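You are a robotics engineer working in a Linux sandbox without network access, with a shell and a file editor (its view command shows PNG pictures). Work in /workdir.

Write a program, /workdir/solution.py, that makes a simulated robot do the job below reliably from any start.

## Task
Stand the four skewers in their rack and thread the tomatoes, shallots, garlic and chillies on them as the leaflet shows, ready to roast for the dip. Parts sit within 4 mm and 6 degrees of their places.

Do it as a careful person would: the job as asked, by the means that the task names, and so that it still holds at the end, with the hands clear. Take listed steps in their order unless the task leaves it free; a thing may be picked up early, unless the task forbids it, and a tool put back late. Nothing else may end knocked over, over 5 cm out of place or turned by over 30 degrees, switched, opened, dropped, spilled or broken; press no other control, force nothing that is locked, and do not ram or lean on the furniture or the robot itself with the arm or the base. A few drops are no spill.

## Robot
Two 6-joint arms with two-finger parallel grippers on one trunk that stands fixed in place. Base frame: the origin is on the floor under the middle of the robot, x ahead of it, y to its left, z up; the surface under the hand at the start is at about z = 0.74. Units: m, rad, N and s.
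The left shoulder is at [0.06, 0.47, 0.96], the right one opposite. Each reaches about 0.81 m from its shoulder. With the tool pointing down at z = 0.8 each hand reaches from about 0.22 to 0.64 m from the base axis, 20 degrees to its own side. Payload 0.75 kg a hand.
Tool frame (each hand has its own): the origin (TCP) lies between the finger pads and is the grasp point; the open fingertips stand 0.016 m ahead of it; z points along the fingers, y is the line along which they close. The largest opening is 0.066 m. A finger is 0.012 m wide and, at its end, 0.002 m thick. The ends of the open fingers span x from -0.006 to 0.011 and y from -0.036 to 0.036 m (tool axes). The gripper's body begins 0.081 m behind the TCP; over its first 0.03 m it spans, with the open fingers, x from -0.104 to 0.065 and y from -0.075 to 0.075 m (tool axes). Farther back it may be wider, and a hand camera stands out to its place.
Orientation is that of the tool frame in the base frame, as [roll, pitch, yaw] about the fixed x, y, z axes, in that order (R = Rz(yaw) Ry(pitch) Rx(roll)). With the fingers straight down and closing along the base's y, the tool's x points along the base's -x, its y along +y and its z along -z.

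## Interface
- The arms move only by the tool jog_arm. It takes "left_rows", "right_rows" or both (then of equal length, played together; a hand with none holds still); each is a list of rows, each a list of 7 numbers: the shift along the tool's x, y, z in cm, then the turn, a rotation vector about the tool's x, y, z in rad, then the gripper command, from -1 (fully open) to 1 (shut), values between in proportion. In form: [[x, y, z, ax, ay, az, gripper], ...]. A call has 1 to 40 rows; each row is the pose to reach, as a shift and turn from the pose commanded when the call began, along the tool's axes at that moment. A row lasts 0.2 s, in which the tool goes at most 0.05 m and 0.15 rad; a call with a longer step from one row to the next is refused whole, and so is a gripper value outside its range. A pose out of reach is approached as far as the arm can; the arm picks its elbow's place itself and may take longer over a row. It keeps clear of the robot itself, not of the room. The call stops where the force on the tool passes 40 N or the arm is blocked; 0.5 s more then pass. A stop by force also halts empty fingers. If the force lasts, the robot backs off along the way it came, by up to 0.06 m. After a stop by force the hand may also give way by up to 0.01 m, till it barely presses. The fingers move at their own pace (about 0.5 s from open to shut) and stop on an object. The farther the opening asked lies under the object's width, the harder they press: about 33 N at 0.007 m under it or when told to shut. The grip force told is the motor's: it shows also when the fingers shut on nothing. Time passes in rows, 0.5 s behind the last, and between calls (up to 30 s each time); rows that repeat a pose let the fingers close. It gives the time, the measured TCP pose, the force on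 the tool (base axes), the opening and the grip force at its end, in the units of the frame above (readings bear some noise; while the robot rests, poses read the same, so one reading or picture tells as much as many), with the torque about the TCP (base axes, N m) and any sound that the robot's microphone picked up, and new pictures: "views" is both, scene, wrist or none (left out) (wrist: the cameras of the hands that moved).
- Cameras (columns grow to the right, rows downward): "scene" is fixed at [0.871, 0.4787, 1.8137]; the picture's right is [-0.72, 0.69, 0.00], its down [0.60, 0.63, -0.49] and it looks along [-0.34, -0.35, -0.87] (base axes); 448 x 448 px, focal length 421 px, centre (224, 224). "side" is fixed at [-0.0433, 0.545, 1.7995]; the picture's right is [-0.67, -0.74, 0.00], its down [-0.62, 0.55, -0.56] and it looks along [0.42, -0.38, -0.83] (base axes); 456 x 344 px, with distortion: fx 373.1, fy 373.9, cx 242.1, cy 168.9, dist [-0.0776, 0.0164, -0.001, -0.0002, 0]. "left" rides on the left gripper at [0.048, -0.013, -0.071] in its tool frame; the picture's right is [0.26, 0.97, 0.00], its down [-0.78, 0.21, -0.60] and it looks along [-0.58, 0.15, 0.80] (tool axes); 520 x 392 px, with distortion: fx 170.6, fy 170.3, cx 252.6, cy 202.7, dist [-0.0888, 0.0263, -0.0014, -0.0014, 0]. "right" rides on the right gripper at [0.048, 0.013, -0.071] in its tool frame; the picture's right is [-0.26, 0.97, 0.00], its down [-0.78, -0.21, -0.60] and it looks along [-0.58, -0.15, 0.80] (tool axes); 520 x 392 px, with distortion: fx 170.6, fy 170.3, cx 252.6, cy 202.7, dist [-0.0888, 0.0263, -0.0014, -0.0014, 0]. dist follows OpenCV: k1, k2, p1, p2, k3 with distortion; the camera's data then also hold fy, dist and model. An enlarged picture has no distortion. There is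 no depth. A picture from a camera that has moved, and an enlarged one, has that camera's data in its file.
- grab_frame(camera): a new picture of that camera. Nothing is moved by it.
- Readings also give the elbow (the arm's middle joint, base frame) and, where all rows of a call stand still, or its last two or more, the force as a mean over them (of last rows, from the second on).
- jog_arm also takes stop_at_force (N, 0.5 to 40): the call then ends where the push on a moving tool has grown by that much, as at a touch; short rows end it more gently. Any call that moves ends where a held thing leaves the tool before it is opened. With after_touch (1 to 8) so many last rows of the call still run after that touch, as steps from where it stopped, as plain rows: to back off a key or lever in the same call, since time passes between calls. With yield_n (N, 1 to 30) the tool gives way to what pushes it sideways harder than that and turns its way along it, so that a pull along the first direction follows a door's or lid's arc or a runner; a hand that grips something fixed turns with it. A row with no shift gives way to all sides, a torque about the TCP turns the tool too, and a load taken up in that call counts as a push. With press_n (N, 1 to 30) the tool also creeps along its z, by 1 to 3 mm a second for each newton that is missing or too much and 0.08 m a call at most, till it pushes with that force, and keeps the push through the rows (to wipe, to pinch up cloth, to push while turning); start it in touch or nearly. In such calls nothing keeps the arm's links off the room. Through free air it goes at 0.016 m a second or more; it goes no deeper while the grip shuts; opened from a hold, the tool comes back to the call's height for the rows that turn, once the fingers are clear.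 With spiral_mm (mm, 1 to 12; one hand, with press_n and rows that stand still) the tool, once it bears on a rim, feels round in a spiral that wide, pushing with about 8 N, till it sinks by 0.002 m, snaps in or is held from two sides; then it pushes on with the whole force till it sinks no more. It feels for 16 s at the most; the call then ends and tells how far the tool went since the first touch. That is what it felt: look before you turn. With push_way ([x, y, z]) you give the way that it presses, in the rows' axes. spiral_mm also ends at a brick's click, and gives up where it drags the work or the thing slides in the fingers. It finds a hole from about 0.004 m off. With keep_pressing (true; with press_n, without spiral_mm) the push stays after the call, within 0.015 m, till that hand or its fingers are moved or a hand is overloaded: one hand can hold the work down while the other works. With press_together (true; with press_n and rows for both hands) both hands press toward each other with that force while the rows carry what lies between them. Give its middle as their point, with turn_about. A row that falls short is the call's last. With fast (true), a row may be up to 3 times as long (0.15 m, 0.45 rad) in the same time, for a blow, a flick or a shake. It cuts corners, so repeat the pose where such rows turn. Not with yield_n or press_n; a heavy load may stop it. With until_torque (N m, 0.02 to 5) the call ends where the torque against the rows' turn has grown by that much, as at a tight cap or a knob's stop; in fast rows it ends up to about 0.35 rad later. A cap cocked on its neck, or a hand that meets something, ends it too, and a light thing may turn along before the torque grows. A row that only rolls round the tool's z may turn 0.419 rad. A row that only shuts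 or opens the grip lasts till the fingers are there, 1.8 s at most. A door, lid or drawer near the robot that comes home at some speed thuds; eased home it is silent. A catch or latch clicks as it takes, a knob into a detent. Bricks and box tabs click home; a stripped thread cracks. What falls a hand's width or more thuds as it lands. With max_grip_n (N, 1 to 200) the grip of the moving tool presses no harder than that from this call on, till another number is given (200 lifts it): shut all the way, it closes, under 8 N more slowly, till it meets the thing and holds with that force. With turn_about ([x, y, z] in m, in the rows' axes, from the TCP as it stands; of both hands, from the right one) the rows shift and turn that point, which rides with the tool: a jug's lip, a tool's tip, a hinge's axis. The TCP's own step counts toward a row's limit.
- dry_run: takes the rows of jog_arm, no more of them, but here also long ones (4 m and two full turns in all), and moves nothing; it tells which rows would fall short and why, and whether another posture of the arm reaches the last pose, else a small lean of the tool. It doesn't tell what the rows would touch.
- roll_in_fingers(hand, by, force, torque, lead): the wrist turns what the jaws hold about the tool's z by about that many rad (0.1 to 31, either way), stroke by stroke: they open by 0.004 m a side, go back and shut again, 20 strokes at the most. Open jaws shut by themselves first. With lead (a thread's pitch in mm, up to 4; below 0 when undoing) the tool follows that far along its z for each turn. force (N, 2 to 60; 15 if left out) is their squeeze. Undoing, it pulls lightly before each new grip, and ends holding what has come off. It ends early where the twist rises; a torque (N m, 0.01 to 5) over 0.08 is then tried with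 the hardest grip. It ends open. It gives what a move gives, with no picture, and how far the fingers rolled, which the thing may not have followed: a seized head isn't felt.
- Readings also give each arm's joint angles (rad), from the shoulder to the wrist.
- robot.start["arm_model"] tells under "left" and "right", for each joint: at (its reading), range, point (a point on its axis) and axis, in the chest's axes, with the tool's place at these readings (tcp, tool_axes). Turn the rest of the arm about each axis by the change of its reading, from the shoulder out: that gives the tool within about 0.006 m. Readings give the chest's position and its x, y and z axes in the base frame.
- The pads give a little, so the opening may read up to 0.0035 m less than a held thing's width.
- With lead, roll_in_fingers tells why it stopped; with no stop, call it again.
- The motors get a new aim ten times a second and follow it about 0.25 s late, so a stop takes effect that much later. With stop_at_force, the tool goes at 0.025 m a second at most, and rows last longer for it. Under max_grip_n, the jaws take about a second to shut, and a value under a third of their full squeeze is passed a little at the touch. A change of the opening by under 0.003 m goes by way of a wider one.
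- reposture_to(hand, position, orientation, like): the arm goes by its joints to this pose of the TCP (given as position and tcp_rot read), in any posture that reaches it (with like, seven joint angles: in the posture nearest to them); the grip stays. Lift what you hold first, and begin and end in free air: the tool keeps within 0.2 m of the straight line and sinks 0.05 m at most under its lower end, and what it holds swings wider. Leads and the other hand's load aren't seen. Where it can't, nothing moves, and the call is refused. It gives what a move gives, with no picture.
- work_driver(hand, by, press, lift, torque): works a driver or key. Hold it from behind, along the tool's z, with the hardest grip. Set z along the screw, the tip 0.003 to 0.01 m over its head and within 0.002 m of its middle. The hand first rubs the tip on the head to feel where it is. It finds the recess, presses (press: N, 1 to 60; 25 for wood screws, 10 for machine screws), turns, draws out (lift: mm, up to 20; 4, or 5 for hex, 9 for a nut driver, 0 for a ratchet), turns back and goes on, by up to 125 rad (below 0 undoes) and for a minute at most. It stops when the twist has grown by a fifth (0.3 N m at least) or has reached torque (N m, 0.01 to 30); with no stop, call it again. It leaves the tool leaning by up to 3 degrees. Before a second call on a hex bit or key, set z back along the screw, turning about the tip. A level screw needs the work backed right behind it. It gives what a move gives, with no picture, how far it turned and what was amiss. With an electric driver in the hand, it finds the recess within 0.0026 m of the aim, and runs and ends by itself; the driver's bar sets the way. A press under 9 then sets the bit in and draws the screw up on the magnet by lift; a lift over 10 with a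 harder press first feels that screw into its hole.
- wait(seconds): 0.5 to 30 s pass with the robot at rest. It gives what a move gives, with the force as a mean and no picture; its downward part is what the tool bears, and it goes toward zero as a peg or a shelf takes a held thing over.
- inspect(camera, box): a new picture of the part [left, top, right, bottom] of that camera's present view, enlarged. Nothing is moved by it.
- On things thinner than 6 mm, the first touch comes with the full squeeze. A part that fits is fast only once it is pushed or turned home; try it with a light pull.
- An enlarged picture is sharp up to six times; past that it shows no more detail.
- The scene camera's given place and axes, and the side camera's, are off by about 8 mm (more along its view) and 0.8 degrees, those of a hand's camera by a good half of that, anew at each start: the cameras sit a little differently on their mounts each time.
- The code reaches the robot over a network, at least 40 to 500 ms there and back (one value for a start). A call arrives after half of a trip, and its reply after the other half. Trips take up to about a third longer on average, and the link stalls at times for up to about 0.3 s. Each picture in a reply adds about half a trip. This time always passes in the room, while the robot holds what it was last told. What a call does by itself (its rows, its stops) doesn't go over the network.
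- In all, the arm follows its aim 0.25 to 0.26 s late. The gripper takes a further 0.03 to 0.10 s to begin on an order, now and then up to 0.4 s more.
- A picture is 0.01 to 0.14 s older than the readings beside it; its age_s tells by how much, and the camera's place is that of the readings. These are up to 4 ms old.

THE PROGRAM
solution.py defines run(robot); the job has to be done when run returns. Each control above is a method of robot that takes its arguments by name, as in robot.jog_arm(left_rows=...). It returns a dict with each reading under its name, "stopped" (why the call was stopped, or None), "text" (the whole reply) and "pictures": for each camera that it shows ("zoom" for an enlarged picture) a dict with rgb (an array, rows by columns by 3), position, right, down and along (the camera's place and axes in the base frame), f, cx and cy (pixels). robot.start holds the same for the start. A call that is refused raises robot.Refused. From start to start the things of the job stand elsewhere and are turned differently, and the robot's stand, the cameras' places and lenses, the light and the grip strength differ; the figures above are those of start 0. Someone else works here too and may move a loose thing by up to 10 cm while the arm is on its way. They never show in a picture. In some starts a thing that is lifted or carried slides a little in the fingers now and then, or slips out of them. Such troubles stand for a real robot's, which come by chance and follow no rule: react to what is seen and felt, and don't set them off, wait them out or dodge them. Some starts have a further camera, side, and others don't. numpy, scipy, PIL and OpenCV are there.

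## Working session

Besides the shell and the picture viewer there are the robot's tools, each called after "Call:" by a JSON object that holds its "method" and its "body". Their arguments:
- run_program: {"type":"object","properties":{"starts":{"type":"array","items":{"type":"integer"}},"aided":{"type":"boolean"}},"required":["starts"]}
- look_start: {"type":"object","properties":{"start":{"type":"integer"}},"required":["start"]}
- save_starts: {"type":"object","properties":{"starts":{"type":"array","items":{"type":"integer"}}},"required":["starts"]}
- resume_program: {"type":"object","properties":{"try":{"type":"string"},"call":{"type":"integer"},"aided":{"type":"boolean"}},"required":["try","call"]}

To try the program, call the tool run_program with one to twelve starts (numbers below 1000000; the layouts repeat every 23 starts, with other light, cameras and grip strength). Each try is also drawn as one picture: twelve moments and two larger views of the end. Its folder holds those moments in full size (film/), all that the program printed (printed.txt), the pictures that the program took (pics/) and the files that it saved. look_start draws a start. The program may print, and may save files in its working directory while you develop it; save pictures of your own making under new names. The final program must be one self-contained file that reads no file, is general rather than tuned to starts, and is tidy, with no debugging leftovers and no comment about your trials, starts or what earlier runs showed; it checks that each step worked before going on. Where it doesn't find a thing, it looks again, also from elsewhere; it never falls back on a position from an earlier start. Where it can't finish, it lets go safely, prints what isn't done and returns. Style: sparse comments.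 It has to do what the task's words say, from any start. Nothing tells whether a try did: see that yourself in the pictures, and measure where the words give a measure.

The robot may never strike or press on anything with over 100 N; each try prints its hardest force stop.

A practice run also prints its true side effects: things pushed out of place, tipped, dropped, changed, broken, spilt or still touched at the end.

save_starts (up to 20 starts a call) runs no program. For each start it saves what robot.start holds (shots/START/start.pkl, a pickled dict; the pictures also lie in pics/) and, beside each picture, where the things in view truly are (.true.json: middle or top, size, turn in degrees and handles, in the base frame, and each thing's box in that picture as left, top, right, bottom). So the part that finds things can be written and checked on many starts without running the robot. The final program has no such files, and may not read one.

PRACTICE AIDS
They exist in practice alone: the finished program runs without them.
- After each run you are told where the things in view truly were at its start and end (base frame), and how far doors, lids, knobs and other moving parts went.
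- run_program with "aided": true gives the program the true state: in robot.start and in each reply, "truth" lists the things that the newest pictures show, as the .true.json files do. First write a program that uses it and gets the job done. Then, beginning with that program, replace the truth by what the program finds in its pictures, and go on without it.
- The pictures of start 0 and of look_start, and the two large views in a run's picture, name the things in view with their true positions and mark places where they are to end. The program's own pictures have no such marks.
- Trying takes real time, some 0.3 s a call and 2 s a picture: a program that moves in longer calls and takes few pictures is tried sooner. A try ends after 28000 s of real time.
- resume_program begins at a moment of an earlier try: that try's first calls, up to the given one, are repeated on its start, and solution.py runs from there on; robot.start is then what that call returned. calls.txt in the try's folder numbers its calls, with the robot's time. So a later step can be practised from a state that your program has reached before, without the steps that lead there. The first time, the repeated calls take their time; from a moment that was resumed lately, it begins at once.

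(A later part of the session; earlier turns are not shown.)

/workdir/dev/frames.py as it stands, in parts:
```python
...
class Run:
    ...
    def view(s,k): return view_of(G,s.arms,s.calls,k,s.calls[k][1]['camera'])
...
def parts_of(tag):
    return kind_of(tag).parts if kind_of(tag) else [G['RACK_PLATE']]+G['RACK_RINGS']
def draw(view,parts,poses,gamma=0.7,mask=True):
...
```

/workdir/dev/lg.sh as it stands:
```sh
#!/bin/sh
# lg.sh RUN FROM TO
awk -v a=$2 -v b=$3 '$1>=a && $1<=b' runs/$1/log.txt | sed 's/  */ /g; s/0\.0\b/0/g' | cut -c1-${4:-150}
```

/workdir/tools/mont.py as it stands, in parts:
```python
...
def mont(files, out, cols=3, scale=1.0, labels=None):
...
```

```bash
cd /workdir && dev/lg.sh 019_start15 570 592 120| sed 's/| vs true.*yaw/| yaw/'; echo; dev/lg.sh 019_start6 575 625 120| sed 's/| vs true.*yaw/| yaw/'; echo; dev/lg.sh 019_start16 920 960 120| sed 's/| vs true.*yaw/| yaw/'; python - <<'E'
import sys; sys.path.insert(0,'dev')
from frames import *
ims=[];names=[]
for d,ks in (('019_start15',[584,586,591,603]),('019_start8',[110,112,212,218]),('019_start3',[775,777])):
    r=Run(d)
    for k in ks:
        ts=[t for t in r.traces if t[0]==k]
        ims.append(draw(r.view(k),parts_of(ts[-1][1]) if ts else [],[ts[-1][2]] if ts else [])); names.append('%s %d'%(d[4:],k))
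mont(ims,'tmp/a.png',4,0.75,names)
E
```

```text
571 ~load garlic 0.97/58 (1.0 0.9) x0.986 [0.1 0 -0.1] [-0.2 0.1 0] | yaw -0 tilt 0/2
571 aimed [0.196 0.333 0.56]
573 ~load garlic 0.97/58 (1.0 0.9) x0.986 [0 0 -0.1] [-0.2 -0.2 -0.1] | yaw 0 tilt 1/2
573 entered [0.602 0.462 -0.15] 0.164
576 ~pierced skewer 0.97/50 (1.0) x1.000 [0.7 0.4 -0.6] [-0.7 -0.4 0]
576 down 0 [0.562 0.11 0.951] [-0.14 0.039 -0.0705]
581 ~rack 0.87/119 (1.0 0.1) x1.000 [1.2 -0.4 0.2] [0 0 -0.1]
581 ~on garlic 1.00/80 (1.0 1.0) x1.000 [-2.4 0.5 0] [-0.3 -0.4 0.6] | yaw 1 tilt 1/0
581 review garlic [-2.4 0.5 -0] 0.553 False
581 garlic [0.308 0.228 0.752] 0 left [10 0] True 2.2 808.0
584 ~spot garlic 1.00/80 (1.0 1.0) x1.000 [-0.1 -0.2 0.2] [-0.5 0.5 -0.7] | yaw 1 tilt 1/0
586 ~spot garlic 1.00/80 (1.0 1.0) x1.001 [-0.3 -0.1 0] [0 0 0.3] | yaw 1 tilt 1/0
590 shut -0.144 24.5 22.5 [0.8 -1.2 -0.4]
591 ~grasp garlic 0.97/71 (1.0 0.9) x1.005 [2.3 -0.9 -0.1] [0 -0.3 2.5] | yaw 2 tilt 1/0

575 ~load garlic 0.98/59 (1.0 1.0) x1.006 [0.1 0 -0.1] [0.2 0.1 -0.4] | yaw 2 tilt 1/2
577 ~load garlic 1.00/60 (1.0 1.0) x1.006 [0 0 0] [0 0 -0.1] | yaw 1 tilt 0/2
577 aimed [0.5 -0.9 4.0]
579 ~load garlic 0.98/60 (1.0 1.0) x1.006 [0 0 0] [-0.1 0 -0.1] | yaw 2 tilt 1/3
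579 entered [0.7 -0.6 1.8] 0.071
582 ~pierced skewer 0.96/50 (1.0) x1.000 [0.2 0 -0.6] [0.1 0.1 0]
582 down 0 [-0.0273 -0.537 0.492] [-0.196 -0.233 -0.285]
587 ~rack 0.94/84 (1.0 0.3) x1.000 [-0.3 0 -0.2] [0.1 0 0.1]
587 ~on garlic 1.00/80 (1.0 1.0) x0.998 [0.8 -1.3 -0.1] [-0.1 -0.1 -1.5] | yaw 1 tilt 0/0
587 review garlic [0.8 -1.3 -0.1] -1.5 False
587 garlic [0.405 0.512 0.749] 0 left [170 -12.0] True 3.1 1030.6
589 ~spot garlic 0.91/80 (0.9 0.9) x1.000 [0.1 0.2 -0.2] [-0.2 0.5 -0.2]
591 ~spot garlic 0.85/80 (0.8 0.9) x1.001 [0.4 0 0.1] [0 0 0.1]
596 shut 2.1 22.4 20.7 [-0.5 -1.6 2.7]
597 ~grasp garlic 0.91/69 (0.9 0.9) x1.000 [-0.3 2.1 0] [0.1 -0.2 0.4]
599 TROUBLE the left hand lost its load
603 found garlic [0.561 0.367 0.751]
603 garlic [0.561 0.367 0.751] 0 left [0 10] True 0.538 1062.8
607 ~tipped garlic 0.90/140 (0.9 1.0) x1.001 [-0.3 -2.6 1.4] [120.1 37.9 118.6]
607 ~spot garlic 0.90/140 (0.9 1.0) x1.001 [-0.8 -2.8 4.5] [-78.4 61.2 -60]
607 garlic [0.56 0.364 0.755] 0 left [0 10] False 5.3 1071.9
611 ~spot garlic 0.98/60 (1.0 1.0) x0.989 [0.1 -0.4 -0.3] [-0.1 0.1 0.2]
616 shut 0.02 17.5 20.4 [-0.5 0.4 -1.8]
617 ~grasp garlic 0.94/35 (0.9 1.0) x1.016 [0.1 -0.6 0.2] [1.2 1.0 1.8]
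618 righting [5.0 48.0 20.9] [0.354 0.1 0.75] 6.1

922 ~pierced skewer 0.94/50 (0.9) x1.000 [0 -0.6 -0.3] [-0.1 -0.1 0]
922 down 0 [-0.227 0.197 0.421] [0.18 0.172 0.206]
927 ~rack 0.91/98 (1.0 1.0) x1.000 [-0.1 -0.5 -0.3] [0.1 -0.1 0.2]
927 ~on chilli 0.89/89 (0.9 1.0) x0.997 [-0.6 0.5 -0.1] [-0.3 0.6 0.1]
927 review chilli [-0.584 0.498 -0.148] 0.104 False
927 chilli [0.316 -0.225 0.751] 1 right [350 28.0] False 15.8 1531.8
930 ~spot chilli 0.93/90 (1.0 1.0) x1.005 [-0.7 -0.2 0.8] [-0.8 2.2 -0.5]
932 ~spot chilli 0.79/86 (0.8 1.0) x0.998 [-0.3 -0.1 0] [0 0 -0.1]
936 TROUBLE the fingers did not get down to the chilli
938 chilli [0.315 -0.225 0.752] 1 right [170 35.0] False 12.5 1556.7
943 ~tipped chilli 0.92/175 (1.0 1.0) x1.012 [-0.4 0 -0.1] [-3.1 11.9 0]
943 ~spot chilli 0.92/175 (1.0 1.0) x1.012 [-1.2 -0.2 0.2] [0.1 -1.6 0.1]
945 ~spot chilli 0.96/82 (1.0 1.0) x1.009 [-0.4 0.3 0.6] [0.2 0 -0.5]
949 shut -0.538 19.1 17.6 [-0.622 0.831 -0.536]
950 ~grasp chilli 0.91/67 (0.9 1.0) x0.986 [1.5 0.7 0.1] [0.5 -1.1 -8.2]
951 TROUBLE the right hand lost its load
955 found chilli [0.331 -0.218 0.75]
955 chilli [0.331 -0.218 0.75] 1 right [0 28.0] False 5.2 1597.5
960 ~tipped chilli 0.94/179 (1.0 1.0) x1.009 [0 -4.7 -0.1] [179.5 -3.1 0.2]
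960 ~spot chilli 0.94/179 (1.0 1.0) x1.009 [0 -1.6 1.1] [123.1 -131.2 0.1]
960 chilli [0.33 -0.22 0.752] 1 right [180 -12.0] False 6.6 1613.2
```

View /workdir/tmp/a.png

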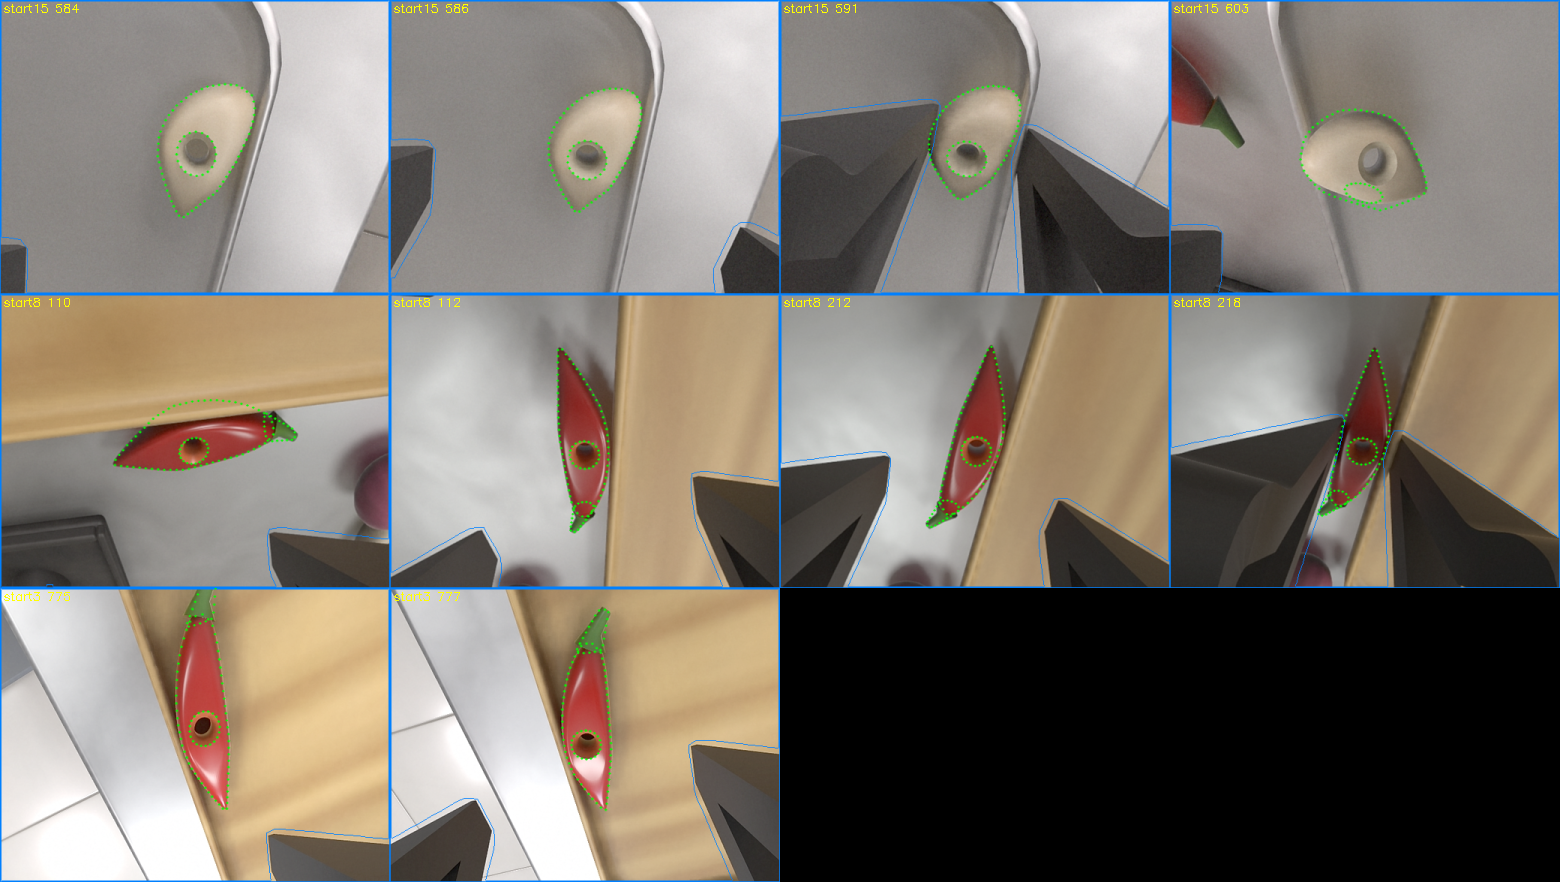

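```bash
cd /workdir && wc -l parts/*.py && cat parts/10_kin.py parts/20_arm.py
```

```text
   106 parts/10_kin.py
   195 parts/20_arm.py
   289 parts/30_vision.py
    61 parts/40_models.py
    18 parts/41_shapes.py
    27 parts/42_fixtures.py
   162 parts/50_calib.py
   101 parts/55_layout.py
   150 parts/60_scene.py
   323 parts/70_plan.py
   750 parts/80_job.py
  2182 total
from collections import namedtuple
from copy import copy
from functools import cached_property

import cv2
import numpy as np
from scipy.optimize import least_squares, linear_sum_assignment
from scipy.spatial import ConvexHull
from scipy.spatial.transform import Rotation

rad = np.radians
UP = np.array([0.0, 0.0, 1.0])
Pose = namedtuple('Pose', 'point axes')


class Trouble(Exception):
    """A step did not work out."""


class BadHold(Trouble):
    """The load has to be gripped afresh."""


def norm(v):
    return np.linalg.norm(v, axis=-1)


def unit(v):
    return v / norm(v)[..., None]


def wrap(angle, period=2 * np.pi):
    return (angle + period / 2) % period - period / 2


def heading(angle):
    return np.stack([np.cos(angle), np.sin(angle), np.zeros_like(angle)], -1)


def rot(axis, angle):
    angle = np.asarray(angle, float)
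    i, j = (axis + 1) % 3, (axis + 2) % 3
    m = np.zeros(angle.shape + (3, 3))
    m[..., axis, axis] = 1
    m[..., i, i] = m[..., j, j] = np.cos(angle)
    m[..., j, i] = np.sin(angle)
    m[..., i, j] = -np.sin(angle)
    return m


def expm(vector):
    return Rotation.from_rotvec(vector).as_matrix()


def logm(matrix):
    return Rotation.from_matrix(matrix).as_rotvec()


def yaw_of(axes):
    return np.arctan2(axes[1, 0] - axes[0, 1], axes[0, 0] + axes[1, 1])


def tool_axes(azimuth, tilt, lean=0.0):
    """Fingers down, tipped towards the azimuth by tilt and across it by lean."""
    return rot(2, azimuth) @ rot(0, lean) @ rot(1, np.pi - np.asarray(tilt))


def carry(frame, pose):
    """A pose given in a frame, in that frame's parent."""
    return Pose(frame[0] + (frame[1] @ pose[0][..., None])[..., 0], frame[1] @ pose[1])


def invert(pose):
    back = np.swapaxes(pose[1], -1, -2)
    return Pose(-(back @ pose[0][..., None])[..., 0], back)


def lifted(pose, height):
    return Pose(pose[0] + np.asarray(height)[..., None] * UP, pose[1])


# Arm kinematics, from the shoulder.
UPPER_ARM, FOREARM, HAND, BEND = 0.3059, 0.300, 0.1997, 0.1963
JOINT_MIN = np.array([-3.0, -1.80, 0.24, -2.96, 0.03, -2.96])
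JOINT_MAX = np.array([3.0, 1.218, 3.09, 2.96, 2.19, 2.96])
JOINT_SPARE = np.array([0.1, 0.04, 0.45, 0.25, 0.2, 0.25])


def forward(q):
    waist = rot(2, q[..., 0])
    fore = waist @ rot(1, q[..., 1] + q[..., 2])
    axes = fore @ rot(2, q[..., 3]) @ rot(1, q[..., 4]) @ rot(2, q[..., 5])
    upper = waist @ rot(1, q[..., 1] + BEND)
    return upper[..., 2] * UPPER_ARM + fore[..., 2] * FOREARM + axes[..., 2] * HAND, axes


def inverse(point, axes):
    wrist = point - HAND * axes[..., 2]
    waist = np.arctan2(wrist[..., 1], wrist[..., 0])
    cosine = (norm(wrist) ** 2 - UPPER_ARM ** 2 - FOREARM ** 2) / (2 * UPPER_ARM * FOREARM)
    elbow = np.arccos(np.clip(cosine, -1, 1))
    upper = np.arctan2(norm(wrist[..., :2]), wrist[..., 2]) - np.arctan2(
        FOREARM * np.sin(elbow), UPPER_ARM + FOREARM * np.cos(elbow))
    m = np.swapaxes(rot(2, waist) @ rot(1, upper + elbow), -1, -2) @ axes
    return np.stack([waist, upper - BEND, elbow + BEND, np.arctan2(m[..., 1, 2], m[..., 0, 2]),
                     np.arccos(np.clip(m[..., 2, 2], -1, 1)), np.arctan2(m[..., 2, 1], -m[..., 2, 0])], -1)


# Joint friction and sag, in rad at a typical load.
FRICTION = np.array([3.0, 17.0, 8.0, 3.0, 3.8, 3.5]) / 1000
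SAG = np.array([0.0, -21.5, -7.0, 0.0, 0.0, 0.0]) / 1000
WIDEST = 0.0661
FINGERTIP = np.array([0.009, 0.0, 0.0146])


def joint_loads(q):
    elbow = UPPER_ARM * np.sin(q[..., 1] + BEND)
    fore = FOREARM * np.sin(q[..., 1] + q[..., 2])
    tip = norm(forward(q)[0][..., :2])
    loads = np.ones(q.shape)
    loads[..., 1] = (2.5 * elbow + 1.5 * fore + tip) / 1.225
    loads[..., 2] = (1.5 * fore + tip - elbow) / 0.75
    return loads


class Arm:
    """One arm. Poses are true ones: its errors are learnt by calibrate()."""

    def __init__(self, robot, side):
        self.robot, self.side = robot, side
        start = robot.start
        self.base = np.array(start['arm_model'][side]['point'][1]) + start['chest position']
        self.errors = np.zeros(15)
        self.white = np.zeros(2)
        self.lag_error = np.zeros((2, 6))
        self.opening = WIDEST
        self.load = self.hold = None
        self.shunned = []
        self.read(start)
        self.sent = self.q.copy()
        picture = start['pictures'][side]
        point, axes = forward(self.q)
        self.mount = axes.T @ (picture['position'] - point - self.base), axes.T @ picture_axes(picture)

    def read(self, reply):
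        self.reply = reply
        axes = Rotation.from_euler('xyz', reply[self.side + '_tcp_rot']).as_matrix()
        self.q = inverse(np.array(reply[self.side + '_position']) - self.base, axes)
        self.width = reply[self.side + '_grip_width']
        self.holds(self.load, self.hold)

    def holds(self, thing, hold):
        self.load, self.hold = thing, hold
        if thing:
            thing.pose = carry(self.pose(), hold)

    def lose(self):
        self.load.lost = True
        self.holds(None, None)

    def pose(self, q=None):
        point, axes = forward((self.q if q is None else q) + self.errors[:6])
        return Pose(point + self.base + self.errors[6:9], axes)

    def joints(self, point, axes):
        return inverse(point - self.base - self.errors[6:9], axes) - self.errors[:6]

    def eye(self):
        """The camera's place and axes in the tool frame."""
        return self.mount[0] + self.errors[9:12], expm(self.errors[12:]) @ self.mount[1]

    def spare(self, point, axes):
        """How far the pose lies inside the joint ranges; 1 is comfortable, 0 the limit."""
        q = self.joints(point, axes)
        return (np.minimum(q - JOINT_MIN, JOINT_MAX - q) / JOINT_SPARE).min(-1)

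    def slack(self):
        """The aim that puts no push on the joints, so that they don't creep."""
        return self.q + SAG * joint_loads(self.q)

    def resync(self):
        """Makes the robot's command a known one again."""
        point, axes = forward(self.slack())
        self.sent = inverse(point, axes)
        try:
            self.read(self.robot.reposture_to(
                hand=self.side, position=(point + self.base).tolist(),
                orientation=Rotation.from_matrix(axes).as_euler('xyz').tolist(),
                like=list(self.reply[self.side + '_joint angles'])))
        except self.robot.Refused:
            self.sent = self.q.copy()

    def send(self, aims, **options):
        """Plays joint aims as rows."""
        path = [self.sent]
        for aim in np.clip(aims, JOINT_MIN, JOINT_MAX):
            (a, b), (first, second) = forward(np.array([path[-1], aim]))
            count = int(max(norm(b - a) / 0.042, norm(logm(first.T @ second)) / 0.135, norm(aim - path[-1]) / 0.3)) + 1
            path.extend(np.linspace(path[-1], aim, count + 1)[1:])
        grip = float(np.clip(1 - 2 * self.opening / WIDEST, -1, 1))
        for k in range(0, len(path) - 1, 40):
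            part = np.array(path[k:k + 41])
            points, axes = forward(part)
            rows = np.c_[100 * (points[1:] - points[0]) @ axes[0], logm(axes[0].T @ axes[1:]),
                         np.full(len(part) - 1, grip)]
            self.read(self.robot.jog_arm(**{self.side + '_rows': rows.tolist()}, **options))
            self.sent = part[-1]
            stopped = self.reply['stopped'] or ('a row fell short' if 'out of reach' in self.reply['text'] else None)
            slipped = self.load and ('left the tool' in (stopped or '') or self.width < self.load.kind.thinnest)
            if slipped:
                self.lose()
            if stopped:
                self.resync()
            if stopped or slipped:
                raise Trouble(stopped or 'the %s hand lost its load' % self.side)

    def follow(self, path):
        """Moves along joint readings, leading each joint by its friction."""
        path = np.vstack([self.q, path])
        if path[-1, 2] < min(JOINT_MIN[2] + 0.03, path[0, 2]):
            raise Trouble('a place is out of reach of the %s hand' % self.side)
        path[1:] = np.clip(path[1:], JOINT_MIN, JOINT_MAX)
        way = np.zeros(path.shape)
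        for k in range(1, len(path)):
            ahead = path[min(k + 1, len(path) - 1)] - path[k - 1]
            way[k] = np.clip(way[k - 1] + ahead / 0.0015, -1, 1)
        loads = joint_loads(path)
        lead = loads * SAG + np.abs(loads) * FRICTION * way
        learnt = np.maximum(way, 0) * self.lag_error[1] + np.maximum(-way, 0) * self.lag_error[0]
        aims = path + lead + learnt
        self.send(aims[[*range(1, len(path)), -1]])
        if norm(self.pose().point - self.pose(path[-1]).point) > 0.03:
            self.resync()
            raise Trouble('the %s hand did not get where it was sent' % self.side)
        moved = (np.abs(way[-1]) == 1) & (way[-1] * (self.q - path[0]) > 0.001)
        for joint in np.flatnonzero(moved):
            seen = np.clip(self.sent[joint] - self.q[joint] - lead[-1, joint], -0.012, 0.012)
            row = self.lag_error[int(way[-1, joint] > 0)]
            row[joint] += 0.4 * (seen - row[joint])

    def line(self, point, axes, step=0.03, start=None):
        """Joint path along a straight line."""
        start, start_axes = start or self.pose()
        turn = logm(start_axes.T @ axes)
        count = int(max(norm(point - start) / step, norm(turn) / 0.1)) + 1
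        t = np.linspace(0, 1, count + 1)[:, None]
        return np.unwrap(self.joints(start + t * (point - start), start_axes @ expm(t * turn)), axis=0)

    def move(self, point, axes, step=0.03):
        self.follow(self.line(point, axes, step)[1:])

    def settle(self, pose, tolerance, height, tip=np.zeros(3), tries=6):
        """Corrects until tip, a point on the tool, is that near its place, across and in height."""
        def misses(q):
            point, axes = self.pose(q)
            gap = (pose.point + pose.axes @ tip - point - axes @ tip) / [tolerance, tolerance, height]
            return np.r_[gap, logm(pose.axes @ axes.T) / 0.025]

        def size(miss):
            return max(norm(miss[:2]), abs(miss[2]), norm(miss[3:]))

        for attempt in range(tries):
            miss = misses(self.q)
            if size(miss) < 1:
                return True
            slopes = np.array([miss - misses(self.q + 1e-5 * e) for e in np.eye(6)]).T / 1e-5
            # The shoulder and the elbow stick the most, so they are used last.
            for joints in ([0, 3, 4, 5], [0, 2, 3, 4, 5], [0, 1, 2, 3, 4, 5]):
                step = np.zeros(6)
                system = np.r_[slopes[:, joints] * [[3], [3], [1], [1], [1], [1]], 10 * np.eye(len(joints))]
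                step[joints] = np.linalg.lstsq(system, np.r_[miss * [3, 3, 1, 1, 1, 1], step[joints]], rcond=None)[0]
                if size(miss - slopes @ step) < 0.7:
                    break
            if norm(miss[:3] * [tolerance, tolerance, height]) > 0.012:
                self.move(*pose, step=0.012)
            else:
                self.follow([self.q + step])
        return size(misses(self.q)) < 1

    def lower(self, pose, step=0.008):
        """Goes down to a pose, the last bit in short moves so as not to overshoot."""
        for share in (0.004, 0, 0):
            if self.pose().point[2] - pose.point[2] > share + 0.0012:
                self.move(*lifted(pose, share), step=step)
        return self.pose().point[2] - pose.point[2]

    def set_opening(self, opening, **options):
        self.opening = min(opening, WIDEST)
        self.send([self.slack()] * (3 if opening else 6), **options)

    def look(self, point=None, span=0.1):
        """A picture; with a point, enlarged to show that span around it."""
        if point is None:
            return View(self, self.robot.grab_frame(camera=self.side)['pictures'][self.side])
        whole = View(self, self.robot.start['pictures'][self.side])
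        ring = whole.project(point + span / 2 * heading(np.arange(8) * np.pi / 4) @ whole.axes.T)
        low, high = ring.min(0), ring.max(0)
        half = whole.size / 2 * np.clip(((high - low) / whole.size).max(), 1 / 6, 1)
        middle = np.clip((low + high) / 2, half, whole.size - half)
        box = np.round(np.r_[middle - half, middle + half]).astype(int).tolist()
        return View(self, self.robot.inspect(camera=self.side, box=box)['pictures']['zoom'])
```

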